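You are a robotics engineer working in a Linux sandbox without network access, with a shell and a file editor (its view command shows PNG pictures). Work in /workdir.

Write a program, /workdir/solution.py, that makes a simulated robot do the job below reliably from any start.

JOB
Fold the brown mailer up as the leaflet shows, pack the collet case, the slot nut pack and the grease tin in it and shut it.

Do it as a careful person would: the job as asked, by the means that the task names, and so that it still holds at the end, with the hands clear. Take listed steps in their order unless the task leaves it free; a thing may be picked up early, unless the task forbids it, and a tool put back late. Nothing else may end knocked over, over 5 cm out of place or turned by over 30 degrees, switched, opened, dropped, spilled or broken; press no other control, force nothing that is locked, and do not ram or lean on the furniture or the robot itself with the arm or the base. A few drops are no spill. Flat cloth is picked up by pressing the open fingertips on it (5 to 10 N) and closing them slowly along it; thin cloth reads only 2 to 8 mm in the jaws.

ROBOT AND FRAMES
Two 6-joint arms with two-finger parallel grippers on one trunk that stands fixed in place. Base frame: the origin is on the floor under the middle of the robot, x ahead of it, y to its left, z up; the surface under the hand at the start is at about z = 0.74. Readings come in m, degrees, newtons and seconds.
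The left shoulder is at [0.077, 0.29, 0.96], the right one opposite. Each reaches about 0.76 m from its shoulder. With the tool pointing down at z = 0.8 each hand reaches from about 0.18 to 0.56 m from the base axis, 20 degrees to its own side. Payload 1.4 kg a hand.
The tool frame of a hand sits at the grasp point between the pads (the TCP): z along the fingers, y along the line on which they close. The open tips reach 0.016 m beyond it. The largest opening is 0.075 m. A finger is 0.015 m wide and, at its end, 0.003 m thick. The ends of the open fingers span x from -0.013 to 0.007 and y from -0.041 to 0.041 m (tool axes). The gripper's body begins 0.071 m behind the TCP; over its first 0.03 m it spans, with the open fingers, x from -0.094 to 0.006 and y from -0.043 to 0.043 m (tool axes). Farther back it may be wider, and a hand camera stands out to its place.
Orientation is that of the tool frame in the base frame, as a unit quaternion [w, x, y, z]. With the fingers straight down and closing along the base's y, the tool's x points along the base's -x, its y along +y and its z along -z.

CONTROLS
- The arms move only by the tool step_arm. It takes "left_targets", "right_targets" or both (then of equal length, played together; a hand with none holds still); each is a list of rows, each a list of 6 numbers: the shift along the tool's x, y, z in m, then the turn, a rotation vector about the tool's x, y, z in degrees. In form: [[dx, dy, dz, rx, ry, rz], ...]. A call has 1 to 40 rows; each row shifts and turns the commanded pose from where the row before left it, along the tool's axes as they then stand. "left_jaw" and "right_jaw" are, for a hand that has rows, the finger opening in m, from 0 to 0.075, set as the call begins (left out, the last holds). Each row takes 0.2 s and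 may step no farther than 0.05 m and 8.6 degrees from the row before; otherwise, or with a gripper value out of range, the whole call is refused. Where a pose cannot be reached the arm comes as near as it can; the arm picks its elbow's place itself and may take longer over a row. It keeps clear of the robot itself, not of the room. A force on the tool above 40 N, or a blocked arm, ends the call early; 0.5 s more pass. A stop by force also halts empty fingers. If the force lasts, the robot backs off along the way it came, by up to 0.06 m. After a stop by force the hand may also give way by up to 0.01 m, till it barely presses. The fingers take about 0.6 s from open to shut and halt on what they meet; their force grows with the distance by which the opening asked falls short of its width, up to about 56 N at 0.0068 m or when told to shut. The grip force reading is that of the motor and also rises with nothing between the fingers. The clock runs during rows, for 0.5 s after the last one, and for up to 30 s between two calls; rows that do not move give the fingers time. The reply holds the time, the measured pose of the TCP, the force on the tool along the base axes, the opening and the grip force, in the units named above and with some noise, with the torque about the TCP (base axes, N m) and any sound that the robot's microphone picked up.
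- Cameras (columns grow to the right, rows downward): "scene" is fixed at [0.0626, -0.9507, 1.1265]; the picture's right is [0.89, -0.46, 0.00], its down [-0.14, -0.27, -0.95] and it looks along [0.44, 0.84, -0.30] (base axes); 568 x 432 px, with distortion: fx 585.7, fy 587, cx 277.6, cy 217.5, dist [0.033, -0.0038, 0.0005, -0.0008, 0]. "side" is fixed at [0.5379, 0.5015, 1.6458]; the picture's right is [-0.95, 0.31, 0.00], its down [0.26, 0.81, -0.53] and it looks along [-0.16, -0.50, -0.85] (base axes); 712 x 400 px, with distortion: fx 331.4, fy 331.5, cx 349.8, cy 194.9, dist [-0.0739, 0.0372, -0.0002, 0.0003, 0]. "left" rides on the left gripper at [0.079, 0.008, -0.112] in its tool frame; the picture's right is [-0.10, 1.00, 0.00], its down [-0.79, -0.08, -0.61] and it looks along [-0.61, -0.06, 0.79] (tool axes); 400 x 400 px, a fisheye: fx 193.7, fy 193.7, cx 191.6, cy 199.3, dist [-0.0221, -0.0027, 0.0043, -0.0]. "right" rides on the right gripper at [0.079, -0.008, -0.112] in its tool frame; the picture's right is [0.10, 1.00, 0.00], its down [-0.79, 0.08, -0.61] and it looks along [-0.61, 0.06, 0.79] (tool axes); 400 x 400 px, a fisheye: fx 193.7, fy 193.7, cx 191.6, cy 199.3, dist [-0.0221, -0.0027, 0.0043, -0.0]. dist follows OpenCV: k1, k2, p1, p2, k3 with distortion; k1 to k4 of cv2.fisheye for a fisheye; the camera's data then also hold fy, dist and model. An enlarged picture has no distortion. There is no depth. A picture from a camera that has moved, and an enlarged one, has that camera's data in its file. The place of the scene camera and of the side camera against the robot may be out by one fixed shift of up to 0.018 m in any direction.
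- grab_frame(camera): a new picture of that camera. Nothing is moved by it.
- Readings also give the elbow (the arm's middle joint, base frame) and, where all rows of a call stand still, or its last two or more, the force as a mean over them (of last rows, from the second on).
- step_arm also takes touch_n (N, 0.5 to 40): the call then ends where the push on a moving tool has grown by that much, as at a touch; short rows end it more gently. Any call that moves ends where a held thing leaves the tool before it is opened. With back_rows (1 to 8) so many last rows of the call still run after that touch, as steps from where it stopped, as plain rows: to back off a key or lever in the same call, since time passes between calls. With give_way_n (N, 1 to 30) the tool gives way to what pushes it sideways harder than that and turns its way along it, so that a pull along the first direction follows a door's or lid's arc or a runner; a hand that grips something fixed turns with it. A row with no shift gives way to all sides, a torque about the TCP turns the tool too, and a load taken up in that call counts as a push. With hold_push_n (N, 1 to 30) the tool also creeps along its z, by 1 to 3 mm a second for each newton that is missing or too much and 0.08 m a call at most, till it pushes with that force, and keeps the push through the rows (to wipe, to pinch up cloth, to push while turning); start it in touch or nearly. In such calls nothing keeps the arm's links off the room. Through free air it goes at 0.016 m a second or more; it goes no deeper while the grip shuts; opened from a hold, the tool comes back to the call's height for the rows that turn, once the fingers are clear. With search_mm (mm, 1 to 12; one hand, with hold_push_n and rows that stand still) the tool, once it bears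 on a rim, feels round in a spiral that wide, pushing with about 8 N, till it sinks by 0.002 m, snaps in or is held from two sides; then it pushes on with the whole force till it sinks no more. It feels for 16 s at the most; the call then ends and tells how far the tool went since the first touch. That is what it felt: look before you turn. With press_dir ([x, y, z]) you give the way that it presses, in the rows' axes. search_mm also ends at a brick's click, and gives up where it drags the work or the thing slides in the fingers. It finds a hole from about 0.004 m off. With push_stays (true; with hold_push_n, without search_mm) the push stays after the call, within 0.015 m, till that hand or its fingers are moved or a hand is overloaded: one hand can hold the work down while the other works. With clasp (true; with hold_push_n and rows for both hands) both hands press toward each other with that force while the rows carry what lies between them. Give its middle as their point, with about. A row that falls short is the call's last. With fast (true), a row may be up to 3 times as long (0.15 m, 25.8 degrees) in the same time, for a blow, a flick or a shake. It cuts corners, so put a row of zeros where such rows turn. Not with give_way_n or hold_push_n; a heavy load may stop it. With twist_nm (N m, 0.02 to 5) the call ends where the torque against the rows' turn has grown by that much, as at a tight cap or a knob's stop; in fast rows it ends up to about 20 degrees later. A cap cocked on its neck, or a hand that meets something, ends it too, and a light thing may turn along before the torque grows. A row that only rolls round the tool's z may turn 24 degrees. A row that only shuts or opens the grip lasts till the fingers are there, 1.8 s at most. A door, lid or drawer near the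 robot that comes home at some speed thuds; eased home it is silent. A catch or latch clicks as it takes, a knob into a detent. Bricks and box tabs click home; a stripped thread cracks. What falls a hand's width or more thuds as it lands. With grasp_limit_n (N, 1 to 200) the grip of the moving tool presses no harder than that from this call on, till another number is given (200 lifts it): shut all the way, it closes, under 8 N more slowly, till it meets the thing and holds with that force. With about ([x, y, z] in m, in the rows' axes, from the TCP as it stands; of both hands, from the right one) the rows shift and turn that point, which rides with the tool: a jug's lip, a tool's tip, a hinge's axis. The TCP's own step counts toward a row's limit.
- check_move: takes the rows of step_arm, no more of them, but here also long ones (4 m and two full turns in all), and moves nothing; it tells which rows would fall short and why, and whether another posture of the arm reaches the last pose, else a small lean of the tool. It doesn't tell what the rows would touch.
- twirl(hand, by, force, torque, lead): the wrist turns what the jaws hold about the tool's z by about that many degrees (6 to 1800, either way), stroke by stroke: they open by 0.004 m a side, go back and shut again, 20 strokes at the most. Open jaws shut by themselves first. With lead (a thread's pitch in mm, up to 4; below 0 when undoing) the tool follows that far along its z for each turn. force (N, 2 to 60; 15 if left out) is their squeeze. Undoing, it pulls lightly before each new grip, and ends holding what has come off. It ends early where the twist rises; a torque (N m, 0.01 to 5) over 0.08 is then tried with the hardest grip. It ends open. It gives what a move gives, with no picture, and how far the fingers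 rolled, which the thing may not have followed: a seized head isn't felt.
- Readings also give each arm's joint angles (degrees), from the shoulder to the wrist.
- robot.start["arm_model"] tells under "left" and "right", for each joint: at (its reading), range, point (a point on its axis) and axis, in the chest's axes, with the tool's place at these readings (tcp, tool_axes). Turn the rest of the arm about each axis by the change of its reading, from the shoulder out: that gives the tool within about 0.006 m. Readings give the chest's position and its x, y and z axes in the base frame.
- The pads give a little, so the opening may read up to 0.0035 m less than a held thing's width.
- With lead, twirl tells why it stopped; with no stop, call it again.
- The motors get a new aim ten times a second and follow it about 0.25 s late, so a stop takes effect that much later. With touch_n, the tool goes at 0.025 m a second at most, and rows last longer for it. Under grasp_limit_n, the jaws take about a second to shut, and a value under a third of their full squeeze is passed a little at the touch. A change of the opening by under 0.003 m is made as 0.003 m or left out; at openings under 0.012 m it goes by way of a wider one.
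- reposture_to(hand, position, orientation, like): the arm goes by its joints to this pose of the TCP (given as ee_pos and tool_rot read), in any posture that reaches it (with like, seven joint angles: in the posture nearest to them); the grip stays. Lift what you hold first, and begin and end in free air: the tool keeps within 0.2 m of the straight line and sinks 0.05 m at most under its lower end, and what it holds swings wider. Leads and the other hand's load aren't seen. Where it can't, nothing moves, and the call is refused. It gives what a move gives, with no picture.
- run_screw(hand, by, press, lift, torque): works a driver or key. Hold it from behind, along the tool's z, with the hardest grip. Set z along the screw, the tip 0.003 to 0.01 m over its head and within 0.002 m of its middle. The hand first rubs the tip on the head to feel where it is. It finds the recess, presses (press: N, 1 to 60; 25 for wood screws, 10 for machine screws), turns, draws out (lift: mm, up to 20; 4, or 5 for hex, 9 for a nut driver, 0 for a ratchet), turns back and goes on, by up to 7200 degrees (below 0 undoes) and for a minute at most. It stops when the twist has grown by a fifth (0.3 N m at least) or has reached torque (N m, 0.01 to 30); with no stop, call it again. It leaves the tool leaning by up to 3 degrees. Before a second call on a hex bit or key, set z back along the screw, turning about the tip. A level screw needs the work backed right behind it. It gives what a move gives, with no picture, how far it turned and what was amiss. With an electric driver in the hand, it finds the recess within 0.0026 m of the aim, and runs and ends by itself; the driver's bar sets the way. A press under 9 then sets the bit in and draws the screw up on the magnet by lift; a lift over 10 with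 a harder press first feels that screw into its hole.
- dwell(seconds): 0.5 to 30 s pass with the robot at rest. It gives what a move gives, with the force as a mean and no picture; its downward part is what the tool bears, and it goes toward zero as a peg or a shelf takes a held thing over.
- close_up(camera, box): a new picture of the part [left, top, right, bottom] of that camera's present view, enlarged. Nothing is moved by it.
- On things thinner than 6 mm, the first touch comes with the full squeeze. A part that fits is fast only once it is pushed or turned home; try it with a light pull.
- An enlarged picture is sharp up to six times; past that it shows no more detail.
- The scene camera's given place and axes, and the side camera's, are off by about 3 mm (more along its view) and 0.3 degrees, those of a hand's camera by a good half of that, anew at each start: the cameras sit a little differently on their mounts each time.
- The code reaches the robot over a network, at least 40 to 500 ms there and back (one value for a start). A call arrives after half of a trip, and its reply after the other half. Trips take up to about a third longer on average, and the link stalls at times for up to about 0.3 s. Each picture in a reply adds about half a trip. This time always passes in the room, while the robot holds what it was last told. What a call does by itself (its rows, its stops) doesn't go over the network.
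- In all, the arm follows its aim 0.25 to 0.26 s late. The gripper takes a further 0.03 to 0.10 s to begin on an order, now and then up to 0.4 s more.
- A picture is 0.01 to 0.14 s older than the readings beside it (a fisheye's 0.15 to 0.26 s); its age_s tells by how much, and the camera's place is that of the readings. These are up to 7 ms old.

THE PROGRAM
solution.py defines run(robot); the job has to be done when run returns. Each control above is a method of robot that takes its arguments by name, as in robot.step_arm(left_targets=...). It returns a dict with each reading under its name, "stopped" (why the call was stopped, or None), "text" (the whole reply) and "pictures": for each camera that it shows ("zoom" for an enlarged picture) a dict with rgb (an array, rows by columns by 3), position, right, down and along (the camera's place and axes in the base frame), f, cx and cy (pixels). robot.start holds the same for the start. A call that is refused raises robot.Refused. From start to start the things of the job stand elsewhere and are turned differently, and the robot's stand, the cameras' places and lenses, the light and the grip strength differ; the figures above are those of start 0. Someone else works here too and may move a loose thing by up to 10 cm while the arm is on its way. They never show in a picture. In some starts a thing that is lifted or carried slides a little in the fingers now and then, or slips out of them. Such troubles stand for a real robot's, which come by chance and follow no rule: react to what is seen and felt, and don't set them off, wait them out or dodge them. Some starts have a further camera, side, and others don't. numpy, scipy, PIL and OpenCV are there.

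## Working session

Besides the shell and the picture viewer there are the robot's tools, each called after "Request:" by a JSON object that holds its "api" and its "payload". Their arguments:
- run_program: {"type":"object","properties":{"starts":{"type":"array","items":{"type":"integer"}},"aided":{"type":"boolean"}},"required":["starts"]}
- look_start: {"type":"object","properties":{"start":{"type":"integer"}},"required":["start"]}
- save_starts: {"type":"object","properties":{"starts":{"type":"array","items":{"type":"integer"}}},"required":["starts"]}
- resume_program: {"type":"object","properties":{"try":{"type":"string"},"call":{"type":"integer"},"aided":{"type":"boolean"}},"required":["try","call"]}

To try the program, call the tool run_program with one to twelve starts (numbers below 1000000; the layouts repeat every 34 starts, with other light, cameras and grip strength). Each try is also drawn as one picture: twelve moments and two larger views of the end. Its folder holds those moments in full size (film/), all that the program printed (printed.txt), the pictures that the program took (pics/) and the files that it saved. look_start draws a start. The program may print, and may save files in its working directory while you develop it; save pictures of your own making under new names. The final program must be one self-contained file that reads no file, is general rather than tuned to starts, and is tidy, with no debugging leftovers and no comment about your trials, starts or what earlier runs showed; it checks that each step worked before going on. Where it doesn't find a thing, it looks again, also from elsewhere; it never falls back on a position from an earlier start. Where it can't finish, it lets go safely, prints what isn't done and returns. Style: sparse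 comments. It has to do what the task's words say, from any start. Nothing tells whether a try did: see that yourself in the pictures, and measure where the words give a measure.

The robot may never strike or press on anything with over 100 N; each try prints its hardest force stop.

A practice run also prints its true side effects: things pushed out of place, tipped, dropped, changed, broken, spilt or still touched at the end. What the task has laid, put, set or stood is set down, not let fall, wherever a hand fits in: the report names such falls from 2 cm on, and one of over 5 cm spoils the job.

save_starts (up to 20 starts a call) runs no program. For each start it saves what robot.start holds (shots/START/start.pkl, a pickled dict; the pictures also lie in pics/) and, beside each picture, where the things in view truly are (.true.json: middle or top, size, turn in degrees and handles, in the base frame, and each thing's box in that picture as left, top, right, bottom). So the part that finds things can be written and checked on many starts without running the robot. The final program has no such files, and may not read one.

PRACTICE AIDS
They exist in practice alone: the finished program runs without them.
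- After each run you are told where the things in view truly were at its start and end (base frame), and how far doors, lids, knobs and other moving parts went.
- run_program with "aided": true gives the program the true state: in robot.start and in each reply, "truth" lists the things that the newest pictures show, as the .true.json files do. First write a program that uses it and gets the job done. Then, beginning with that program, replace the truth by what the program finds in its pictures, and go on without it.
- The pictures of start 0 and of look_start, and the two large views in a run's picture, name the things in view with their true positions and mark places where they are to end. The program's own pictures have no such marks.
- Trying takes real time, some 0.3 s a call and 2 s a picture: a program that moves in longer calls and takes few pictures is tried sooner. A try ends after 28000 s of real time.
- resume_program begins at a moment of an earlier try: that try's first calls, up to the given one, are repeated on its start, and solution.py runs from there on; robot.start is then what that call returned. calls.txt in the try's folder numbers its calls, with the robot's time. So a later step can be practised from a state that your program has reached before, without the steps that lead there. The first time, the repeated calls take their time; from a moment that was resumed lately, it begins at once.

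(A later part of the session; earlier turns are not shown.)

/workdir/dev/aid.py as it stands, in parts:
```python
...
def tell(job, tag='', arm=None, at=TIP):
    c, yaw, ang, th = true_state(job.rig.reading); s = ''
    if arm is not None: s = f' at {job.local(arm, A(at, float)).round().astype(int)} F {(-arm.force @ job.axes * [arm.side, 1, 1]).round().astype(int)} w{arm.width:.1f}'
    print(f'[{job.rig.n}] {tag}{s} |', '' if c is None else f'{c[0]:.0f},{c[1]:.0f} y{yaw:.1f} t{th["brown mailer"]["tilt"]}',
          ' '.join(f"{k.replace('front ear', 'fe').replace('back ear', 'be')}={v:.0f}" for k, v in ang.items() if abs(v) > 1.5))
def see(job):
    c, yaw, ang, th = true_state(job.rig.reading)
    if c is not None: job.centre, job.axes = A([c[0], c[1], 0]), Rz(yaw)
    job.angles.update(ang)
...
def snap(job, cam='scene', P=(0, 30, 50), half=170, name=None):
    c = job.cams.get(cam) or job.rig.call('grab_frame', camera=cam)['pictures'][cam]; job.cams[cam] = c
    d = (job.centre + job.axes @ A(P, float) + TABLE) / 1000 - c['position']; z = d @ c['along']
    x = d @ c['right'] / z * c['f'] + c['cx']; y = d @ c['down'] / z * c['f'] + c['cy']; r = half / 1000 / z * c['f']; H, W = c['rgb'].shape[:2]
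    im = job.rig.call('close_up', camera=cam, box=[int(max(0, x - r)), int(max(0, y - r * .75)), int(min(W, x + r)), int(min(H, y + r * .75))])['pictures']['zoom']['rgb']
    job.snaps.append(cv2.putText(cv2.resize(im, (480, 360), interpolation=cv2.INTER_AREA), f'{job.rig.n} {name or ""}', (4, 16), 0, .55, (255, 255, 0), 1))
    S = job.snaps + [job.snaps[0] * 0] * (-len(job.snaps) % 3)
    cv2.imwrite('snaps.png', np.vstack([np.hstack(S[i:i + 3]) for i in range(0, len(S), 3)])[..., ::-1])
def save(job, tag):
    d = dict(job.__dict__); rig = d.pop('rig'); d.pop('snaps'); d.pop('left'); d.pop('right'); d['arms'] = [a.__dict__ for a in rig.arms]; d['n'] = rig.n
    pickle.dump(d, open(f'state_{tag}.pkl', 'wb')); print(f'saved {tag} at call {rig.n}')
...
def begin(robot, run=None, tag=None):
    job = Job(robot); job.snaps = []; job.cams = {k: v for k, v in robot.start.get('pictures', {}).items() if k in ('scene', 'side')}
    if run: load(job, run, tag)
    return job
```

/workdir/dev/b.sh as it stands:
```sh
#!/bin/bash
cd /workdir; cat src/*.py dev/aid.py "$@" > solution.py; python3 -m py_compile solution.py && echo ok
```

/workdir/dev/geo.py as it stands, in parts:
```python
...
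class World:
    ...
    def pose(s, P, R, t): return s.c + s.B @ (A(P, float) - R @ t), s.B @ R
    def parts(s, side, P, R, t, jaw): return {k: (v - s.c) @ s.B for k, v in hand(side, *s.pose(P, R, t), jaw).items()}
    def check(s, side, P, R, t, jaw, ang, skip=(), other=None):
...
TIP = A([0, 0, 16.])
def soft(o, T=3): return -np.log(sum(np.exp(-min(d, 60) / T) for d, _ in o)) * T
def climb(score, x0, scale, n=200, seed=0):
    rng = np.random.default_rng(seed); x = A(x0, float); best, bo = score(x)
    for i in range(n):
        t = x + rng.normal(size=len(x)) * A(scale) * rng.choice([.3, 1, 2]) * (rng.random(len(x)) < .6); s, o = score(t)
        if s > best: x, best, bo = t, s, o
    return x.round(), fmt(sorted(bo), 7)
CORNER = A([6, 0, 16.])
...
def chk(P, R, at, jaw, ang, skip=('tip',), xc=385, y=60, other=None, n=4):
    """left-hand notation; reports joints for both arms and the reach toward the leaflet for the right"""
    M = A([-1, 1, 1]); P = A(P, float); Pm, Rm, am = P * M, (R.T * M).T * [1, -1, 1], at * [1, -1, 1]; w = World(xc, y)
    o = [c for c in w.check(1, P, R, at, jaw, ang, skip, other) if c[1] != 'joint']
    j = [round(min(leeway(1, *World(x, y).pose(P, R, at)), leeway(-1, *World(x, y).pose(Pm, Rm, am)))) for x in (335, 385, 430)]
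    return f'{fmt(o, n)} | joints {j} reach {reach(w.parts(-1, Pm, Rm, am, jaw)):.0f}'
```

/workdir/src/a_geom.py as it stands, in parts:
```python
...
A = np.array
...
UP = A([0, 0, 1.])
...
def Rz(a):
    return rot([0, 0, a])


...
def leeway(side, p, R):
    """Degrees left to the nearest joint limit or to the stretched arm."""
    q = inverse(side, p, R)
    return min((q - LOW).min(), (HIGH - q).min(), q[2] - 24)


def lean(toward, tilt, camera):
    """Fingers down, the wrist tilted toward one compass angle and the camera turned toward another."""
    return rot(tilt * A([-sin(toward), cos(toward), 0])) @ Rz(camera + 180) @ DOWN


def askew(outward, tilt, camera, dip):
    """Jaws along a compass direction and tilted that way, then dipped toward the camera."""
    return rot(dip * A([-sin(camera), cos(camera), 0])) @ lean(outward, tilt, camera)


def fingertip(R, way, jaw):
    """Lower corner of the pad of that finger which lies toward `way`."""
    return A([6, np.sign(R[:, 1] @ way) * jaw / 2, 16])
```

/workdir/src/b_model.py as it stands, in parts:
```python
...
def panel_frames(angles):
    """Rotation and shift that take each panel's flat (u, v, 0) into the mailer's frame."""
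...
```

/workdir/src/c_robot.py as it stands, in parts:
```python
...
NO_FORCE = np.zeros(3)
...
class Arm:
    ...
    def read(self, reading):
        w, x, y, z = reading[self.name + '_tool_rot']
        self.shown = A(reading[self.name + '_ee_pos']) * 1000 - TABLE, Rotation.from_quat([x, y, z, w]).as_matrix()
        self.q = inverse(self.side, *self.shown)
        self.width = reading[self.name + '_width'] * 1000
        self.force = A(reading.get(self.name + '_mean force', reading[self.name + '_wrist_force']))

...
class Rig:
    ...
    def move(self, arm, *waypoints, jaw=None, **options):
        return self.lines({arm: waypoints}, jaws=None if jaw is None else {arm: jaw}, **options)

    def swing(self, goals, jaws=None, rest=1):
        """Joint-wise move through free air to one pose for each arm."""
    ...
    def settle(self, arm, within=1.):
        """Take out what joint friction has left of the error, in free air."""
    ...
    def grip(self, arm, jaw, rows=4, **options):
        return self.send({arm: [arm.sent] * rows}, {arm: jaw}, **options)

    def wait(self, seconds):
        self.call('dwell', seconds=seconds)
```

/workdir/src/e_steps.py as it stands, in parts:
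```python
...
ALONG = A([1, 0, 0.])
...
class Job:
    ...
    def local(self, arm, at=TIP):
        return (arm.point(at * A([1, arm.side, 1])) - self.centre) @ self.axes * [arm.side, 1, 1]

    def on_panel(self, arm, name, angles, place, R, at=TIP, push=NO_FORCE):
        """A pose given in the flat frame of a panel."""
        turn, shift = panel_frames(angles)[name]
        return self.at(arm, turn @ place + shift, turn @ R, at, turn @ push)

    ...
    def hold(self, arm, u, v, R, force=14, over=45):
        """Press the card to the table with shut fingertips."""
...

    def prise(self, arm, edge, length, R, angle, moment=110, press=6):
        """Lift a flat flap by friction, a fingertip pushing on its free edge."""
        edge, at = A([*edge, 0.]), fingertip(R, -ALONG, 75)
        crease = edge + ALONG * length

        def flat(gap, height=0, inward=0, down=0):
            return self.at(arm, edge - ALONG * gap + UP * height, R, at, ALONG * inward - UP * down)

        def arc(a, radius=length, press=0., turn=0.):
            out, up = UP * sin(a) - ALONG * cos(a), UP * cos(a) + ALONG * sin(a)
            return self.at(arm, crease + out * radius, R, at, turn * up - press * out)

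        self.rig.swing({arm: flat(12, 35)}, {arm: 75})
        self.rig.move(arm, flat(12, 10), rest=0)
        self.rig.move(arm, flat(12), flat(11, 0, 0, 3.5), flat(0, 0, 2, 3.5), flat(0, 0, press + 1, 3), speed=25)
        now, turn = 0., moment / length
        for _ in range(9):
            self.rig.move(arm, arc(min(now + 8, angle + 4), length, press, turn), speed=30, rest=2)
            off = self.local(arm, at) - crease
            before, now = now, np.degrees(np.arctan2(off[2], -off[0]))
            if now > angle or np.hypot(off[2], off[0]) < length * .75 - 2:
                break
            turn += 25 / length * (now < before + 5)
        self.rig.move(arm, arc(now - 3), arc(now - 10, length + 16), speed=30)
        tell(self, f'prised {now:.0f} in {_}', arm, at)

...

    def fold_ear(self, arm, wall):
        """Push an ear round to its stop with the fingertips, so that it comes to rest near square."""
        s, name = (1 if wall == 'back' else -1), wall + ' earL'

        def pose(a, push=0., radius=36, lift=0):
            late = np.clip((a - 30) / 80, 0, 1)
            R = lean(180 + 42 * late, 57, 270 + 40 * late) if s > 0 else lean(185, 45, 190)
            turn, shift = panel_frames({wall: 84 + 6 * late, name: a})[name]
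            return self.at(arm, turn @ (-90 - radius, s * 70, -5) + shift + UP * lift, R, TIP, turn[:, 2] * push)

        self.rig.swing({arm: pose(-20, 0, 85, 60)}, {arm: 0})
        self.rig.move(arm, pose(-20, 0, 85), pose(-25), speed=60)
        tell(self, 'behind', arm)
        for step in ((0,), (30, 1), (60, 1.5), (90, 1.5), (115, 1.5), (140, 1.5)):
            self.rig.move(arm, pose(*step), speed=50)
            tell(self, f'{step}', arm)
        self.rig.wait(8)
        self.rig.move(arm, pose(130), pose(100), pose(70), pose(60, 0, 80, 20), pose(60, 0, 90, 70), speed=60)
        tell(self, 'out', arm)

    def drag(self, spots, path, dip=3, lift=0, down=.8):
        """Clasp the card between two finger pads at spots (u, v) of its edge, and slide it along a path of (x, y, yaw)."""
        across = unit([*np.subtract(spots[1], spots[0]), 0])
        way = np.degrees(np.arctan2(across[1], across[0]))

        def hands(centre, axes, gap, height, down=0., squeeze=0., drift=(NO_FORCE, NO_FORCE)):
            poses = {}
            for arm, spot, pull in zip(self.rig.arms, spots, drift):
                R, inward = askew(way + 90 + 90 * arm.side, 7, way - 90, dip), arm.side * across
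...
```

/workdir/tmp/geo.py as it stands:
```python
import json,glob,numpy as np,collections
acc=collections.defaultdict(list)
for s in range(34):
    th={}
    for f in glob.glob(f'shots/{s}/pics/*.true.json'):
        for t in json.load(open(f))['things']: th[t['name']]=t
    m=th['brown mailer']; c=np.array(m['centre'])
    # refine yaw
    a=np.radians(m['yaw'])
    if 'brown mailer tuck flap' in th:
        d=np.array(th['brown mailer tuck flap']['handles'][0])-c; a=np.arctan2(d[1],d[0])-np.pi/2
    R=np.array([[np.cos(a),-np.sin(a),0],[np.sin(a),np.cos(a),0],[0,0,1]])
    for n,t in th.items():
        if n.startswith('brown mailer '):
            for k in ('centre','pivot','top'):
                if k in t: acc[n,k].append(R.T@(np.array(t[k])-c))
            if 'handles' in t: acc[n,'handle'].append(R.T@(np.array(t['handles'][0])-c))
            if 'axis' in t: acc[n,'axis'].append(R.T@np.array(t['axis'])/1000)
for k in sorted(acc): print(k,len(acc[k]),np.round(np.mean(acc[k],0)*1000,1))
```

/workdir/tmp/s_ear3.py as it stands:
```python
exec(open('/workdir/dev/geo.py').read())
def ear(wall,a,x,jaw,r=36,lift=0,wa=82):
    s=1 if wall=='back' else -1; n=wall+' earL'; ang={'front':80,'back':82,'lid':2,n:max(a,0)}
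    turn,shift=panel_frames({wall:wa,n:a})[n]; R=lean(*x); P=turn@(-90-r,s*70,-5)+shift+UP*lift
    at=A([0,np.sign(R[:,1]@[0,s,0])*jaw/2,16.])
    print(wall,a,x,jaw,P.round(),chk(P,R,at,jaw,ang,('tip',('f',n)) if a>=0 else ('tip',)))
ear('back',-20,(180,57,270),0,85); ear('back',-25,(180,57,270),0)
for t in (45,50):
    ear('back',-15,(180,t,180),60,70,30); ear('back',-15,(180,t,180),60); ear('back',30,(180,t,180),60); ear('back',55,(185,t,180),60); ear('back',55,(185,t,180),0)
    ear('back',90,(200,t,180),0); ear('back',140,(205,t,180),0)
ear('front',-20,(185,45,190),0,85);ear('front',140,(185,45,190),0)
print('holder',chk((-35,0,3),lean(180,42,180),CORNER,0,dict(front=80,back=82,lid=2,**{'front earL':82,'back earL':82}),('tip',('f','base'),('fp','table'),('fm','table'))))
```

```bash
cd /workdir; cat > tmp/s_ear5.py <<'E'
exec(open('/workdir/tmp/s_ear3.py').read().split("ear('back',-20")[0])
def ear(a,x,r,at,wa=82,h=20,off=-2,lift=0):
    n='back earL'; ang={'front':80,'back':82,'lid':2,n:max(a,0)}
    turn,shift=panel_frames({'back':wa,n:a})[n]; R=lean(*x); P=turn@(-90-r,54+h,off)+shift+UP*lift
    print(a,x,P.round(),(P+R@(TIP-at)).round(),chk(P,R,at,0,ang,('tip',('f',n)) if a>=0 else ('tip',)))
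E=A([7,0,0.])
for x in ((215,55,305),(220,52,310),(215,50,295),(222,57,310),(225,48,305)):
    ear(-8,x,62,E); ear(0,x,50,E); ear(35,x,50,E); ear(70,x,36,TIP,h=16,off=-5); ear(140,x,36,TIP,88,16,-5)
E
python3 tmp/s_ear5.py
```

```text
-8 (215, 55, 305) [-151.   67.   20.] [-144.   81.   11.] fp-table 12, fm-back earL 13, fp-back earL 14, fp-outerL 16 | joints [38, 41, 41] reach 105
0 (215, 55, 305) [-140.   59.   21.] [-133.   72.   12.] fp-outerL 11, fp-table 13, fp-topL 14, fm-outerL 16 | joints [36, 42, 42] reach 96
35 (215, 55, 305) [-132.   30.   25.] [-125.   43.   16.] fp-outerL 15, fp-topL 15, fp-innerL 17, fp-table 18 | joints [30, 42, 43] reach 64
70 (215, 55, 305) [-107.   24.   22.] [-107.   24.   22.] fp-outerL 20, fp-table 23, fm-outerL 25, fp-topL 26 | joints [24, 36, 44] reach 41
140 (215, 55, 305) [-66.  28.  18.] [-66.  28.  18.] body-wingL 10, fm-back 15, fm-wingL 17, fp-base 17 | joints [24, 36, 48] reach 35
-8 (220, 52, 310) [-151.   67.   20.] [-146.   81.   10.] fp-table 12, fm-back earL 13, fp-back earL 14, fp-outerL 16 | joints [36, 46, 47] reach 95
0 (220, 52, 310) [-140.   59.   21.] [-135.   72.   11.] fp-outerL 11, fp-table 13, fp-topL 14, fm-outerL 16 | joints [34, 47, 48] reach 86
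35 (220, 52, 310) [-132.   30.   25.] [-127.   43.   15.] fp-outerL 14, fp-topL 14, fp-innerL 16, fp-table 17 | joints [27, 39, 48] reach 54
70 (220, 52, 310) [-107.   24.   22.] [-107.   24.   22.] fp-outerL 21, fp-table 24, fm-outerL 25, fp-topL 27 | joints [21, 33, 44] reach 30
140 (220, 52, 310) [-66.  28.  18.] [-66.  28.  18.] body-wingL 11, fm-back 17, body-front earL 17, fp-base 18 | joints [22, 34, 44] reach 21
-8 (215, 50, 295) [-151.   67.   20.] [-144.   80.   10.] fm-back earL 12, fp-table 12, fp-back earL 14, fm-table 16 | joints [41, 46, 46] reach 101
0 (215, 50, 295) [-140.   59.   21.] [-133.   72.   12.] fp-outerL 11, fp-table 13, fp-topL 14, fm-outerL 15 | joints [39, 47, 47] reach 92
35 (215, 50, 295) [-132.   30.   25.] [-125.   43.   16.] fp-outerL 14, fp-table 17, fp-topL 18, fm-outerL 18 | joints [31, 44, 47] reach 60
70 (215, 50, 295) [-107.   24.   22.] [-107.   24.   22.] fp-outerL 21, fp-table 24, fm-outerL 24, fm-table 27 | joints [26, 38, 49] reach 37
140 (215, 50, 295) [-66.  28.  18.] [-66.  28.  18.] body-wingL 1, fm-wingL 3, fm-back 12, fp-back 15 | joints [26, 39, 50] reach 21
-8 (222, 57, 310) [-151.   67.   20.] [-146.   82.   11.] fp-table 12, fm-back earL 13, body-innerL 14, fp-back earL 14 | joints [30, 40, 44] reach 94
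0 (222, 57, 310) [-140.   59.   21.] [-135.   73.   13.] fp-outerL 12, fp-table 14, fp-topL 14, body-innerL 15 | joints [28, 38, 45] reach 84
35 (222, 57, 310) [-132.   30.   25.] [-127.   44.   17.] fp-outerL 15, fp-topL 15, fp-innerL 17, fp-table 18 | joints [22, 33, 42] reach 53
70 (222, 57, 310) [-107.   24.   22.] [-107.   24.   22.] fp-outerL 20, fp-table 23, body-innerL 24, fm-outerL 24 | joints [18, 30, 39] reach 29
140 (222, 57, 310) [-66.  28.  18.] [-66.  28.  18.] body-front earL 11, fp-base 16, fm-back 19, fp-outerL 19 | joints [19, 31, 40] reach 22
-8 (225, 48, 305) [-151.   67.   20.] [-147.   81.   10.] fm-back earL 12, fp-table 12, fp-back earL 14, fm-table 16 | joints [35, 48, 54] reach 85
0 (225, 48, 305) [-140.   59.   21.] [-136.   73.   11.] fp-outerL 11, fp-table 13, fp-topL 14, fm-outerL 15 | joints [33, 45, 55] reach 75
35 (225, 48, 305) [-132.   30.   25.] [-128.   44.   15.] fp-outerL 14, fp-topL 17, fp-table 17, fm-outerL 18 | joints [25, 37, 49] reach 44
70 (225, 48, 305) [-107.   24.   22.] [-107.   24.   22.] fp-outerL 21, fp-table 24, fm-outerL 25, fp-base 27 | joints [20, 32, 43] reach 19
140 (225, 48, 305) [-66.  28.  18.] [-66.  28.  18.] body-wingL 4, fm-wingL 9, fm-back 17, fp-base 18 | joints [21, 33, 45] reach -3
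```

```bash
cd /workdir; cat > tmp/s_roll.py <<'E'
exec(open('/workdir/dev/geo.py').read())
base={'front':78,'back':76,'lid':2,'front earL':84,'back earL':80,'front earR':84,'back earR':80}
for dip in (5,15,25):
    R=askew(180,11,-90,dip); print('prise',dip,chk((-215,0,0),R,fingertip(R,A([-1,0,0]),75),75,base,('tip',('fp','table'),('fm','table'),('f','innerL'))))
def roll(o,phi,d,tilt,dip,jaw,yaw=0):
    ang=dict(base,outerL=o,topL=phi/2,innerL=phi/2); turn,sh=panel_frames(ang)['innerL']; P=turn@(-153.1-d,0,-4)+sh
    R=Rz(yaw)@askew(180,tilt,-90,dip); at=A([0,np.sign(R[0,1])*jaw/2,16.])
    print(o,phi,(tilt,dip,jaw,yaw),P.round(),chk(P,R,at,jaw,ang,('tip',('f','innerL'))))
for dip,yaw in ((0,0),(0,20),(15,0),(25,0),(15,15)): roll(5,0,33,58,dip,0,yaw)
roll(45,10,33,48,25,0);roll(70,12,33,35,30,15);roll(90,16,33,22,32,30);roll(90,50,33,10,35,45);roll(90,90,33,0,36,45);roll(90,120,33,0,36,45);roll(90,180,33,0,36,12)
for x,u in (((180,45,180),-45),((180,42,180),-35),((190,42,185),-35),((180,38,180),-30)):
  for b in (base,dict(base,outerL=90,topL=90,innerL=90,front=84,back=84)):
    print('holder',x,u,chk((u,0,3),lean(*x),CORNER,0,b,('tip',('f','base'),('fp','table'),('fm','table'))))
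E
python3 tmp/s_roll.py
```

```text
prise 5 fm-wingL 8, fm-outerL 21, fm-topL 21, body-wingL 23 | joints [48, 61, 54] reach 52
prise 15 fm-wingL 4, fm-outerL 20, fm-topL 20, body-wingL 24 | joints [37, 49, 62] reach 28
prise 25 fm-wingL 18, fm-outerL 18, fm-topL 19, body-wingL 36 | joints [25, 37, 49] reach 7
5 0 (58, 0, 0, 0) [-186.    0.    6.] fp-table 7, body-table 9, fm-table 11, arm-table 36 | joints [30, 30, 30] reach 87
5 0 (58, 0, 0, 20) [-186.    0.    6.] fp-table 7, body-table 9, fm-table 11, fm-topL 36 | joints [30, 30, 30] reach 56
5 0 (58, 15, 0, 0) [-186.    0.    6.] fp-table 5, body-table 8, fm-table 9, cam-table 27 | joints [30, 30, 29] reach 65
5 0 (58, 25, 0, 0) [-186.    0.    6.] fp-table 4, body-table 7, fm-table 7, cam-table 8 | joints [27, 27, 27] reach 48
5 0 (58, 15, 0, 15) [-186.    0.    6.] fp-table 5, body-table 8, fm-table 9, cam-table 27 | joints [25, 29, 30] reach 40
45 10 (48, 25, 0, 0) [-157.    0.   69.] fm-topL 39, fp-topL 39, fm-outerL 46, fp-outerL 46 | joints [29, 37, 37] reach -15
70 12 (35, 30, 15, 0) [-122.    0.   90.] fm-topL 37, fp-topL 37, fp-outerL 43, fm-outerL 44 | joints [27, 38, 49] reach -56
90 16 (22, 32, 30, 0) [-87.   0.  94.] fm-topL 36, fp-topL 37, fp-outerL 41, fm-outerL 42 | joints [26, 37, 48] reach -209
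90 50 (10, 35, 45, 0) [-68.   0.  85.] fp-topL 31, fp-outerL 33, fm-topL 34, fp-front earL 40 | joints [27, 37, 47] reach -309
90 90 (0, 36, 45, 0) [-55.   0.  63.] fp-topL 13, fp-outerL 13, fp-front earL 20, fp-back earL 31 | joints [31, 40, 50] reach -400
90 120 (0, 36, 45, 0) [-57.   0.  45.] fp-front earL 6, fp-outerL 7, fp-topL 7, fp-back earL 16 | joints [30, 39, 48] reach -421
90 180 (0, 36, 12, 0) [-82.   0.  22.] fp-front earL -1, fp-outerL -0, fp-topL -0, fm-topL 3 | joints [27, 36, 46] reach -377
holder (180, 45, 180) -45 fm-front earL 0, fp-back earL 2, body-back earL 3, body-front earL 5 | joints [39, 46, 45] reach 2
holder (180, 45, 180) -45 fm-innerL -1, fp-innerL -1, fm-outerL -1, fp-outerL -1 | joints [39, 46, 45] reach 2
holder (180, 42, 180) -35 arm-tuck 4, body-front earL 7, body-back earL 8, fm-front earL 11 | joints [41, 49, 48] reach -9
holder (180, 42, 180) -35 fm-innerL 1, fp-innerL 1, fm-topL 1, fp-topL 1 | joints [41, 49, 48] reach -9
holder (190, 42, 185) -35 body-back earL 9, body-front earL 10, fm-front earL 11, body-front 13 | joints [34, 46, 52] reach -30
holder (190, 42, 185) -35 fp-innerL 1, fp-topL 1, fm-innerL 2, fm-topL 2 | joints [34, 46, 52] reach -30
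holder (180, 38, 180) -30 arm-tuck 1, body-front earL 16, body-back earL 18, fm-front earL 19 | joints [43, 53, 53] reach -29
holder (180, 38, 180) -30 arm-tuck 1, arm-lid 8, fm-innerL 10, fp-innerL 10 | joints [43, 53, 53] reach -29
```

```bash
cd /workdir; cat > tmp/s_hold.py <<'E'
exec(open('/workdir/dev/geo.py').read())
base={'front':80,'back':84,'lid':4,'front earL':82,'back earL':82,'front earR':84,'back earR':80}
angs=[dict(base,front=72,back=72),dict(base,outerL=90,topL=90,innerL=90,front=86,back=86)]
M=A([-1,1,1]); sk=('tip',('f','base'),('fp','table'),('fm','table'))
def rollhand(w,side):
    R=askew(180,0,-90,36); P=A([-55,0,63.]); at=A([0,np.sign(R[0,1])*22.5,16.])
    if side<0: P,R,at=P*M,(R.T*M).T*[1,-1,1],at*[1,-1,1]
    return w.parts(side,P,R,at,45)
w=World(360,60); oth=rollhand(w,-1)
def score(x):
    R=lean(*x[:3]); P=A([x[3],x[4],3]); o=[]
    for a in angs: o+=[(d-(15 if 'other' in k else 0)-(6 if 'arm' in k else 0),k) for d,k in w.check(1,P,R,CORNER,0,a,sk,oth)[:6]]
    o.append((leeway(-1,*World(335,100).pose(P*M,(R.T*M).T*[1,-1,1],CORNER)),'jr'))
    return soft(o),o
for x0 in ((190,38,185,-30,0),(270,36,270,-45,5),(230,36,230,-35,5)): print(climb(score,x0,(10,4,10,6,6),150))
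E
python3 tmp/s_hold.py
```

```text
(array([189.,  47., 182., -18.,   5.]), 'arm-tuck 1, body-innerL 8, body-topL 8, body-front 10, fp-innerL 11, fp-topL 11, body-front earL 13')
(array([290.,   7., 272., -43.,  -5.]), 'arm-tuck -3, body-lid -1, fm-lid -1, fp-lid -1, body-lid -1, fp-lid -1, fm-lid -1')
(array([228.,  33., 237., -38.,  -6.]), 'body-lid 1, fp-lid 1, fp-innerL 5, fp-topL 5, body-topL 8, body-outerL 8, body-other 9')
```

```bash
cd /workdir; python3 - <<'E'
s=open('/workdir/src/e_steps.py').read()
a=s.index("    def fold_ear("); b=s.index("    def drag(")
s=s[:a]+'''    def hold_base(self, arm):
        self.hold(arm, -24, 3, lean(188, 44, 183), 11, 85)

    def fold_ear(self, arm, wall):
        """Push an ear round to its stop with the fingertips, so that it comes to rest near square."""
        s, name = (1 if wall == 'back' else -1), wall + ' earL'

        def pose(a, push=0., beyond=0, lift=0):
            late = np.clip((a - 30) / 50, 0, 1)
            turn, shift = panel_frames({wall: 82 + 8 * late, name: a})[name]
            if s > 0:
                R, at, radius = lean(230 - 10 * late, 50 + 5 * late, 302 + 8 * late), TIP + (1 - late) * A([7, 0, -16]), 49 - 13 * late
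            else:
                R, at, radius = lean(185, 45, 190), TIP, 36
            place = turn @ (-90 - radius - beyond, s * (75 - 6 * late), -2 - 3 * late) + shift + UP * lift
            return self.at(arm, place, R, at, turn @ (.8 * push * (1 - late) * (s > 0), 0, push))

        gap = -3 if s > 0 else -20
        self.rig.swing({arm: pose(gap, 0, 30, 60)}, {arm: 0})
        self.rig.move(arm, pose(gap, 0, 30), pose(gap, 0, 8), speed=60)
        tell(self, 'behind', arm)
        for step in ((0, .5), (30, 1), (60, 1.5), (90, 1.5), (115, 1.5), (142, 1.5)):
            self.rig.move(arm, pose(*step), speed=50)
            tell(self, f'{step}', arm)
        self.rig.wait(8)
        self.rig.move(arm, pose(130), pose(100), pose(70), pose(60, 0, 40, 20), pose(60, 0, 50, 70), speed=60)
        tell(self, 'out', arm)

    def roll_side(self, arm):
        """Sweep a side up, roll its inner wall over the ears and squeeze the two walls together."""
        def pose(outer, inner, tilt, dip, jaw, push=0., reach=33, lift=0):
            R = askew(180, tilt, -90, dip)
            return self.on_panel(arm, 'innerL', {'outerL': outer, 'topL': inner / 2, 'innerL': inner / 2},
                                 (-153.1 - reach, 0, lift - 3), R, fingertip(R, ALONG, jaw) * [0, 1, 1], UP * push, True)

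        self.prise(arm, (-204.2, 0), 111, askew(180, 11, -90, 24), 33, 140, 5)
        self.shift(arm, (-25, 0, 10))
        self.rig.swing({arm: pose(0, 0, 56, 14, 0, 0, 80, 45)}, {arm: 0})
        self.rig.move(arm, pose(0, 0, 56, 14, 0, 0, 80, 15), pose(0, 0, 56, 14, 0, 0, 70, 6), speed=40)
        self.rig.settle(arm)
        tell(self, 'low', arm)
        self.rig.move(arm, pose(0, 0, 56, 14, 0, 0, 45, 6), pose(8, 0, 56, 14, 0), speed=40)
        tell(self, 'under', arm)
        for step in ((25, 6, 54, 18, 0, .5), (45, 10, 48, 25, 0, 1), (70, 12, 35, 30, 12, 1), (90, 16, 22, 32, 24, 1.5), (90, 45, 12, 35, 36, 2.5),
                     (90, 70, 5, 36, 46, 2.5), (90, 95, 0, 36, 46, 2.5), (90, 115, 0, 36, 46, 2.5)):
            self.rig.move(arm, pose(*step), jaw=step[4], speed=50)
            tell(self, f'{step}', arm)
        snap(self, 'side', (-80, 0, 40), 110)
        R = askew(180, 0, -90, 36)
        for u, z, jaw in ((-78, 30, 46), (-78, 16, 46), (-83, 16, 34), (-88, 16, 22), (-90, 16, 0)):
            self.rig.move(arm, self.at(arm, (u, 0, z), R), jaw=jaw, speed=30, rest=2)
            tell(self, f'{u, z, jaw}', arm)
        self.rig.grip(arm, 0)
        tell(self, 'shut', arm)
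        snap(self, 'side', (-80, 0, 40), 110)
        self.rig.grip(arm, 30)
        self.shift(arm, (0, -20, 70))
        tell(self, 'out', arm)

'''+s[b:]
s=s.replace('''    def on_panel(self, arm, name, angles, place, R, at=TIP, push=NO_FORCE):
        """A pose given in the flat frame of a panel."""
        turn, shift = panel_frames(angles)[name]
        return self.at(arm, turn @ place + shift, turn @ R, at, turn @ push)''','''    def on_panel(self, arm, name, angles, place, R, at=TIP, push=NO_FORCE, upright=False):
        """A pose given in the flat frame of a panel; an upright hand does not turn with the panel."""
        turn, shift = panel_frames(angles)[name]
        return self.at(arm, turn @ place + shift, R if upright else turn @ R, at, turn @ push)''')
open('/workdir/src/e_steps.py','w').write(s)
E
cat > dev/x1.py <<'E'
def run(robot):
    job = begin(robot, '038_start9', 'dright'); rig = job.rig; L, R = rig.arms
    job.hold_base(R)
    job.roll_side(L); see(job); snap(job, 'side', (-80, 0, 40), 110)
    save(job, 'e')
E
dev/b.sh dev/x1.py
```

```text
ok
```

Request:
{"api": "resume_program", "payload": {"try": "038_start9", "call": 119, "aided": true}}

```text
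start 9: the program ran to its end; ended at 370 s after 36 calls; force stops 0; side effects: mailer is still touched; picture: runs/039_start9/film.png
truly, at the start (base frame, m): brown mailer middle [0.358, 0.008, 0.741], turned -91.0 degrees; collet case middle [0.331, -0.247, 0.75], turned 106.0 degrees; brown mailer inside top [0.362, 0.008, 0.743], turned -91.0 degrees; slot nut pack middle [0.457, -0.354, 0.751], turned -76.0 degrees; grease tin middle [0.347, 0.286, 0.749], turned -118.0 degrees; brown mailer right inner wall middle [0.354, -0.171, 0.741], turned to 0.0 degrees (shut 90.0, open 0.0); brown mailer right wall top middle [0.354, -0.142, 0.741], turned to 0.0 degrees (shut 90.0, open 0.0); brown mailer left front ear middle [0.281, 0.123, 0.741], turned to -0.0 degrees (shut 90.0, open 0.0); brown mailer left outer wall middle [0.361, 0.128, 0.741], turned to -0.0 degrees (shut 90.0, open 0.0); brown mailer left wall top middle [0.361, 0.158, 0.741], turned to 0.0 degrees (shut 90.0, open 0.0); brown mailer right outer wall middle [0.355, -0.112, 0.741], turned to -0.0 degrees (shut 90.0, open 0.0); brown mailer left inner wall middle [0.362, 0.187, 0.741], turned to 0.0 degrees (shut 90.0, open 0.0); brown mailer front wall middle [0.278, 0.01, 0.741], turned to 0.0 degrees (shut 90.0, open 0.0); brown mailer right front ear middle [0.276, -0.104, 0.741], turned to -0.0 degrees (shut 90.0, open 0.0); brown mailer right back ear middle [0.434, -0.107, 0.741], turned to 0.0 degrees (shut 90.0, open 0.0); brown mailer left back ear middle [0.44, 0.12, 0.741], turned to 0.0 degrees (shut 90.0, open 0.0)
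truly, at the end (base frame, m): brown mailer middle [0.398, 0.035, 0.741], turned -88.0 degrees; collet case middle [0.331, -0.247, 0.75], turned 106.0 degrees; brown mailer inside top [0.402, 0.035, 0.743], turned -88.0 degrees; slot nut pack middle [0.457, -0.354, 0.751], turned -76.0 degrees; grease tin middle [0.347, 0.286, 0.749], turned -118.0 degrees; brown mailer back wall middle [0.461, 0.038, 0.767], turned to 70.6 degrees (shut 90.0, open 0.0); brown mailer left front ear middle [0.358, 0.126, 0.771], turned to 83.7 degrees (shut 90.0, open 0.0); brown mailer front wall middle [0.339, 0.033, 0.767], turned to 77.8 degrees (shut 90.0, open 0.0); brown mailer right front ear middle [0.366, -0.059, 0.771], turned to 83.2 degrees (shut 90.0, open 0.0); brown mailer right back ear middle [0.443, -0.057, 0.773], turned to 79.0 degrees (shut 90.0, open 0.0); brown mailer right outer wall middle [0.403, -0.085, 0.742], turned to 0.5 degrees (shut 90.0, open 0.0); brown mailer left back ear middle [0.435, 0.131, 0.773], turned to 78.9 degrees (shut 90.0, open 0.0); brown mailer left outer wall middle [0.394, 0.155, 0.741], turned to 0.0 degrees (shut 90.0, open 0.0); brown mailer right wall top middle [0.404, -0.114, 0.742], turned to 1.0 degrees (shut 90.0, open 0.0); brown mailer left wall top middle [0.393, 0.185, 0.742], turned to 0.0 degrees (shut 90.0, open 0.0); brown mailer left lid wing middle [0.484, 0.14, 0.842], turned to -0.6 degrees (shut 90.0, open 0.0)
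truly, parts that move: brown mailer right inner wall turns from 90 (shut) to 0 (open) degrees: 0 at the start, 0 to 0.2 on the way, 0.1 at the end; brown mailer right wall top turns from 90 (shut) to 0 (open) degrees: 0 at the start, 0 to 1.3 on the way, 1 at the end; brown mailer left front ear turns from 90 (shut) to 0 (open) degrees: -0 at the start, -0 to 141.4 on the way, 83.7 at the end; brown mailer left outer wall turns from 90 (shut) to 0 (open) degrees: -0 at the start, -0 to -0 on the way, 0 at the end; brown mailer left wall top turns from 90 (shut) to 0 (open) degrees: 0 at the start, 0 to 0.1 on the way, 0 at the end; brown mailer right outer wall turns from 90 (shut) to 0 (open) degrees: -0 at the start, -0 to 2.6 on the way, 0.5 at the end; brown mailer left inner wall turns from 90 (shut) to 0 (open) degrees: 0 at the start, 0 to 0.1 on the way, -0 at the end; brown mailer front wall turns from 90 (shut) to 0 (open) degrees: 0 at the start, 0 to 92.6 on the way, 77.8 at the end
[129] prised 45 in 2 at [-196    0   75] F [-1 -1  0] w75.0 | 398,35 y-88.0 t0 front=78 back=71 feL=84 beL=79 feR=83 beR=79
[135] low at [-222   -3    5] F [ 0 -1  0] w0.0 | 398,35 y-87.8 t0 front=78 back=71 feL=84 feR=83 beR=79
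[136] under at [-186   -3   10] F [ 1 -1  1] w0.0 | 398,35 y-87.8 t0 front=78 back=71 feL=84 beL=79 feR=83 beR=79
[137] (25, 6, 54, 18, 0, 0.5) at [-177   -2   43] F [1 0 1] w0.0 | 398,35 y-87.8 t0 front=78 back=71 feL=84 beL=79 feR=83 beR=79
[138] (45, 10, 48, 25, 0, 1) at [-154   -1   74] F [ 1 -1  0] w0.0 | 398,35 y-88.0 t0 front=78 back=71 feL=84 beL=79 feR=83 beR=79
[139] (70, 12, 35, 30, 12, 1) at [-123    0   91] F [0 0 0] w12.0 | 398,35 y-88.0 t0 front=78 back=71 feL=84 beL=79 feR=83 beR=79
[140] (90, 16, 22, 32, 24, 1.5) at [-93   0  93] F [ 0 -1  1] w24.0 | 398,35 y-87.8 t0 front=78 back=71 feL=84 beL=79 feR=83 beR=79
[141] (90, 45, 12, 35, 36, 2.5) at [-85  -5  79] F [ 0  0 -1] w36.0 | 398,35 y-87.8 t0 front=78 back=71 feL=84 beL=79 feR=83 beR=79
[142] (90, 70, 5, 36, 46, 2.5) at [-87  -8  65] F [ 0  1 -1] w46.0 | 398,35 y-87.8 t0 front=78 back=71 feL=84 beL=79 feR=83 beR=79
[143] (90, 95, 0, 36, 46, 2.5) at [-89 -11  50] F [0 1 0] w46.0 | 398,35 y-88.0 t0 front=78 back=71 feL=84 beL=79 feR=83 beR=79
[144] (90, 115, 0, 36, 46, 2.5) at [-94 -12  38] F [-1  0  0] w46.0 | 398,35 y-87.8 t0 front=78 back=71 feL=84 beL=79 feR=83 beR=79
[146] (-78, 30, 46) at [-83  -2  30] F [ 0  0 -1] w46.0 | 398,35 y-88.0 t0 front=78 back=71 feL=84 beL=79 feR=83 beR=79
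[147] (-78, 16, 46) at [-82  -1  17] F [ 0  0 -1] w46.0 | 398,35 y-87.8 t0 front=78 back=71 feL=84 beL=79 feR=83 beR=79
[148] (-83, 16, 34) at [-83  -3  17] F [-1 -1  1] w34.0 | 398,35 y-87.8 t0 front=78 back=71 feL=84 beL=79 feR=83 beR=79
[149] (-88, 16, 22) at [-90  -2  17] F [-1 -1  1] w22.0 | 398,35 y-87.8 t0 front=78 back=71 feL=84 beL=79 feR=83 beR=79
[150] (-90, 16, 0) at [-90  -2  16] F [-2 -1  0] w1.9 | 398,35 y-87.8 t0 front=78 back=71 feL=91 beL=79 feR=83 beR=79
[151] shut at [-91  -2  16] F [-1 -1  0] w1.9 | 398,35 y-87.8 t0 front=78 back=71 feL=90 beL=79 feR=83 beR=79
[154] out at [-90 -20  86] F [0 0 0] w29.9 | 398,35 y-87.8 t0 front=78 back=71 feL=84 beL=79 feR=83 beR=79
saved e at call 155
```

```bash
cd /workdir; python3 - <<'E'
s=open('/workdir/src/e_steps.py').read()
s=s.replace("""        now, turn = 0., moment / length
""","""        tell(self, 'edge', arm, at)
        now, turn = 0., moment / length
""").replace("""            off = self.local(arm, at) - crease
""","""            off = self.local(arm, at) - crease
            tell(self, 'lift', arm, at)
""")
open('/workdir/src/e_steps.py','w').write(s)
E
cat > dev/x1.py <<'E'
def run(robot):
    job = begin(robot, '038_start9', 'dright'); rig = job.rig; L, R = rig.arms
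    job.hold_base(R); save(job, 'h')
    job.prise(L, (-204.2, 0), 111, askew(180, 11, -90, 24), 33, 140, 5)
    job.prise(L, (-204.2, 0), 111, askew(180, 11, -90, 8), 33, 140, 5)
E
dev/b.sh dev/x1.py
```

```text
ok
```

Request:
{"api": "resume_program", "payload": {"try": "038_start9", "call": 119, "aided": true}}

```text
start 9: the program ran to its end; ended at 348 s after 19 calls; force stops 0; side effects: mailer is still touched; picture: runs/040_start9/film.png
truly, at the start (base frame, m): brown mailer middle [0.358, 0.008, 0.741], turned -91.0 degrees; collet case middle [0.331, -0.247, 0.75], turned 106.0 degrees; brown mailer inside top [0.362, 0.008, 0.743], turned -91.0 degrees; slot nut pack middle [0.457, -0.354, 0.751], turned -76.0 degrees; grease tin middle [0.347, 0.286, 0.749], turned -118.0 degrees; brown mailer right inner wall middle [0.354, -0.171, 0.741], turned to 0.0 degrees (shut 90.0, open 0.0); brown mailer right wall top middle [0.354, -0.142, 0.741], turned to 0.0 degrees (shut 90.0, open 0.0); brown mailer left front ear middle [0.281, 0.123, 0.741], turned to -0.0 degrees (shut 90.0, open 0.0); brown mailer left outer wall middle [0.361, 0.128, 0.741], turned to -0.0 degrees (shut 90.0, open 0.0); brown mailer left wall top middle [0.361, 0.158, 0.741], turned to 0.0 degrees (shut 90.0, open 0.0); brown mailer right outer wall middle [0.355, -0.112, 0.741], turned to -0.0 degrees (shut 90.0, open 0.0); brown mailer left inner wall middle [0.362, 0.187, 0.741], turned to 0.0 degrees (shut 90.0, open 0.0); brown mailer front wall middle [0.278, 0.01, 0.741], turned to 0.0 degrees (shut 90.0, open 0.0); brown mailer right front ear middle [0.276, -0.104, 0.741], turned to -0.0 degrees (shut 90.0, open 0.0); brown mailer right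 back ear middle [0.434, -0.107, 0.741], turned to 0.0 degrees (shut 90.0, open 0.0); brown mailer left back ear middle [0.44, 0.12, 0.741], turned to 0.0 degrees (shut 90.0, open 0.0)
truly, at the end (base frame, m): brown mailer middle [0.398, 0.035, 0.741], turned -88.0 degrees; collet case middle [0.331, -0.247, 0.75], turned 106.0 degrees; brown mailer inside top [0.402, 0.035, 0.743], turned -88.0 degrees; slot nut pack middle [0.457, -0.354, 0.751], turned -76.0 degrees; grease tin middle [0.347, 0.286, 0.749], turned -118.0 degrees; brown mailer back wall middle [0.461, 0.037, 0.767], turned to 70.6 degrees (shut 90.0, open 0.0); brown mailer left inner wall middle [0.392, 0.214, 0.747], turned to -0.4 degrees (shut 90.0, open 0.0); brown mailer front wall middle [0.339, 0.033, 0.767], turned to 77.8 degrees (shut 90.0, open 0.0); brown mailer right front ear middle [0.365, -0.059, 0.771], turned to 83.2 degrees (shut 90.0, open 0.0); brown mailer right back ear middle [0.443, -0.058, 0.773], turned to 79.0 degrees (shut 90.0, open 0.0); brown mailer left wall top middle [0.393, 0.185, 0.745], turned to -0.7 degrees (shut 90.0, open 0.0); brown mailer right outer wall middle [0.403, -0.085, 0.742], turned to 0.5 degrees (shut 90.0, open 0.0); brown mailer left outer wall middle [0.394, 0.155, 0.743], turned to 3.9 degrees (shut 90.0, open 0.0); brown mailer left back ear middle [0.435, 0.131, 0.773], turned to 79.0 degrees (shut 90.0, open 0.0); brown mailer left front ear middle [0.359, 0.126, 0.771], turned to 83.6 degrees (shut 90.0, open 0.0); brown mailer left lid wing middle [0.484, 0.139, 0.842], turned to -0.7 degrees (shut 90.0, open 0.0)
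truly, parts that move: brown mailer right inner wall turns from 90 (shut) to 0 (open) degrees: 0 at the start, 0 to 0.1 on the way, 0.1 at the end; brown mailer right wall top turns from 90 (shut) to 0 (open) degrees: 0 at the start, 0 to 1.1 on the way, 1.1 at the end; brown mailer left front ear turns from 90 (shut) to 0 (open) degrees: -0 at the start, -0 to 83.7 on the way, 83.6 at the end; brown mailer left outer wall turns from 90 (shut) to 0 (open) degrees: -0 at the start, -0 to 21 on the way, 3.9 at the end; brown mailer left wall top turns from 90 (shut) to 0 (open) degrees: 0 at the start, -0.7 to 14.9 on the way, -0.7 at the end; brown mailer right outer wall turns from 90 (shut) to 0 (open) degrees: -0 at the start, -0 to 0.6 on the way, 0.5 at the end; brown mailer left inner wall turns from 90 (shut) to 0 (open) degrees: 0 at the start, -0.4 to 13.8 on the way, -0.4 at the end; brown mailer front wall turns from 90 (shut) to 0 (open) degrees: 0 at the start, 0 to 77.8 on the way, 77.8 at the end
saved h at call 122
[125] edge at [-202   -5    0] F [ 6  1 -2] w75.0 | 398,35 y-87.8 t0 front=78 back=71 feL=84 beL=79 feR=83 beR=79
[126] lift at [-201   -4   15] F [3 1 1] w75.0 | 398,35 y-87.8 t0 front=78 back=71 feL=84 beL=79 outerL=5 topL=3 innerL=3 feR=83 beR=79
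[127] lift at [-198   -4   30] F [4 1 1] w75.0 | 398,35 y-87.8 t0 front=78 back=71 feL=84 beL=79 outerL=8 topL=8 innerL=7 feR=83 beR=79
[128] lift at [-179   -7   45] F [2 0 1] w75.0 | 398,35 y-88.0 t0 front=78 back=71 feL=84 beL=79 feR=83 beR=79
[129] lift at [-161   -3   65] F [0 0 1] w75.0 | 398,35 y-88.0 t0 front=78 back=71 feL=84 beL=79 feR=83 beR=79
[130] prised 44 in 3 at [-198   -1   71] F [-1 -1  0] w75.0 | 398,35 y-88.0 t0 front=78 back=71 feL=84 beL=79 feR=83 beR=79
[133] edge at [-202   -3   -1] F [ 6  1 -3] w75.0 | 398,35 y-87.8 t0 front=78 back=71 feL=84 beL=79 feR=83 beR=79
[134] lift at [-201   -3   17] F [4 0 1] w75.0 | 398,35 y-87.8 t0 front=78 back=71 feL=84 beL=79 outerL=6 topL=4 innerL=4 feR=83 beR=79
[135] lift at [-197   -3   33] F [4 1 0] w75.0 | 398,35 y-87.8 t0 front=78 back=71 feL=84 beL=79 outerL=10 topL=9 innerL=8 feR=83 beR=79
[136] lift at [-190   -3   46] F [4 0 0] w75.0 | 398,35 y-87.9 t0 front=78 back=71 feL=84 beL=79 outerL=14 topL=13 innerL=12 feR=83 beR=79
[137] lift at [-181   -3   59] F [ 4  1 -1] w75.0 | 398,35 y-87.9 t0 front=78 back=71 feL=84 beL=79 outerL=21 topL=15 innerL=14 feR=83 beR=79
[138] prised 34 in 3 at [-210   -1   53] F [0 0 0] w75.0 | 398,35 y-88.0 t0 front=78 back=71 feL=84 beL=79 outerL=4 feR=83 beR=79
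```

```bash
cd /workdir; python3 - <<'E'
s=open('/workdir/src/e_steps.py').read()
s=s.replace("        tell(self, 'edge', arm, at)\n","").replace("            tell(self, 'lift', arm, at)\n","")
s=s.replace("def prise(self, arm, edge, length, R, angle, moment=110, press=6):","def prise(self, arm, edge, length, R, angle, moment=110, press=6, jaw=75):").replace("fingertip(R, -ALONG, 75)\n        crease","fingertip(R, -ALONG, jaw)\n        crease").replace("flat(12, 35)}, {arm: 75})","flat(12, 35)}, {arm: jaw})")
a=s.index("        def pose(outer, inner, tilt"); b=s.index("        for step in ((25, 6, 54")
s=s[:a]+'''        def pose(outer, inner, tilt, dip, jaw, push=0., reach=33, lift=0, finger=ALONG):
            R = askew(180, tilt, -90, dip)
            return self.on_panel(arm, 'innerL', {'outerL': outer, 'topL': inner / 2, 'innerL': inner / 2},
                                 (-153.1 - reach, 0, lift - 3), R, fingertip(R, finger, jaw) * [0, 1, 1], UP * push, True)

        def scoop(outer, reach, lift=0, push=0):
            return pose(outer, outer / 5, 52, 8, 32, push, reach, lift, -ALONG)

        self.prise(arm, (-204.2, 0), 111, askew(180, 11, -90, 6), 30, 140, 4.5, 52)
        self.shift(arm, (-20, 0, 5))
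        self.rig.swing({arm: scoop(0, 72, 35)}, {arm: 32})
        self.rig.move(arm, scoop(0, 68, 14), scoop(0, 64, 4), speed=25)
        self.rig.settle(arm)
        tell(self, 'low', arm, scoop(0, 0).at * [1, arm.side, 1])
        self.rig.move(arm, scoop(0, 44, 4), scoop(3, 37), speed=30)
        tell(self, 'under', arm, scoop(0, 0).at * [1, arm.side, 1])
        self.rig.move(arm, scoop(20, 35, 0, 1), scoop(40, 35, 0, 1), scoop(60, 35, 0, 1), speed=50)
        tell(self, 'scooped', arm, scoop(0, 0).at * [1, arm.side, 1])
        self.rig.move(arm, scoop(40, 35), scoop(20, 37), scoop(10, 70), speed=60)
        tell(self, 'off', arm)
        self.rig.move(arm, pose(8, 0, 54, 14, 0, 0, 70), pose(8, 0, 54, 14, 0), jaw=0, speed=50)
'''+s[b:]
open('/workdir/src/e_steps.py','w').write(s)
E
cat > dev/x1.py <<'E'
def run(robot):
    job = begin(robot, '040_start9', 'h'); rig = job.rig; L, R = rig.arms
    job.roll_side(L); see(job); snap(job, 'side', (-80, 0, 40), 110)
    save(job, 'e')
E
dev/b.sh dev/x1.py
```

```text
ok
```

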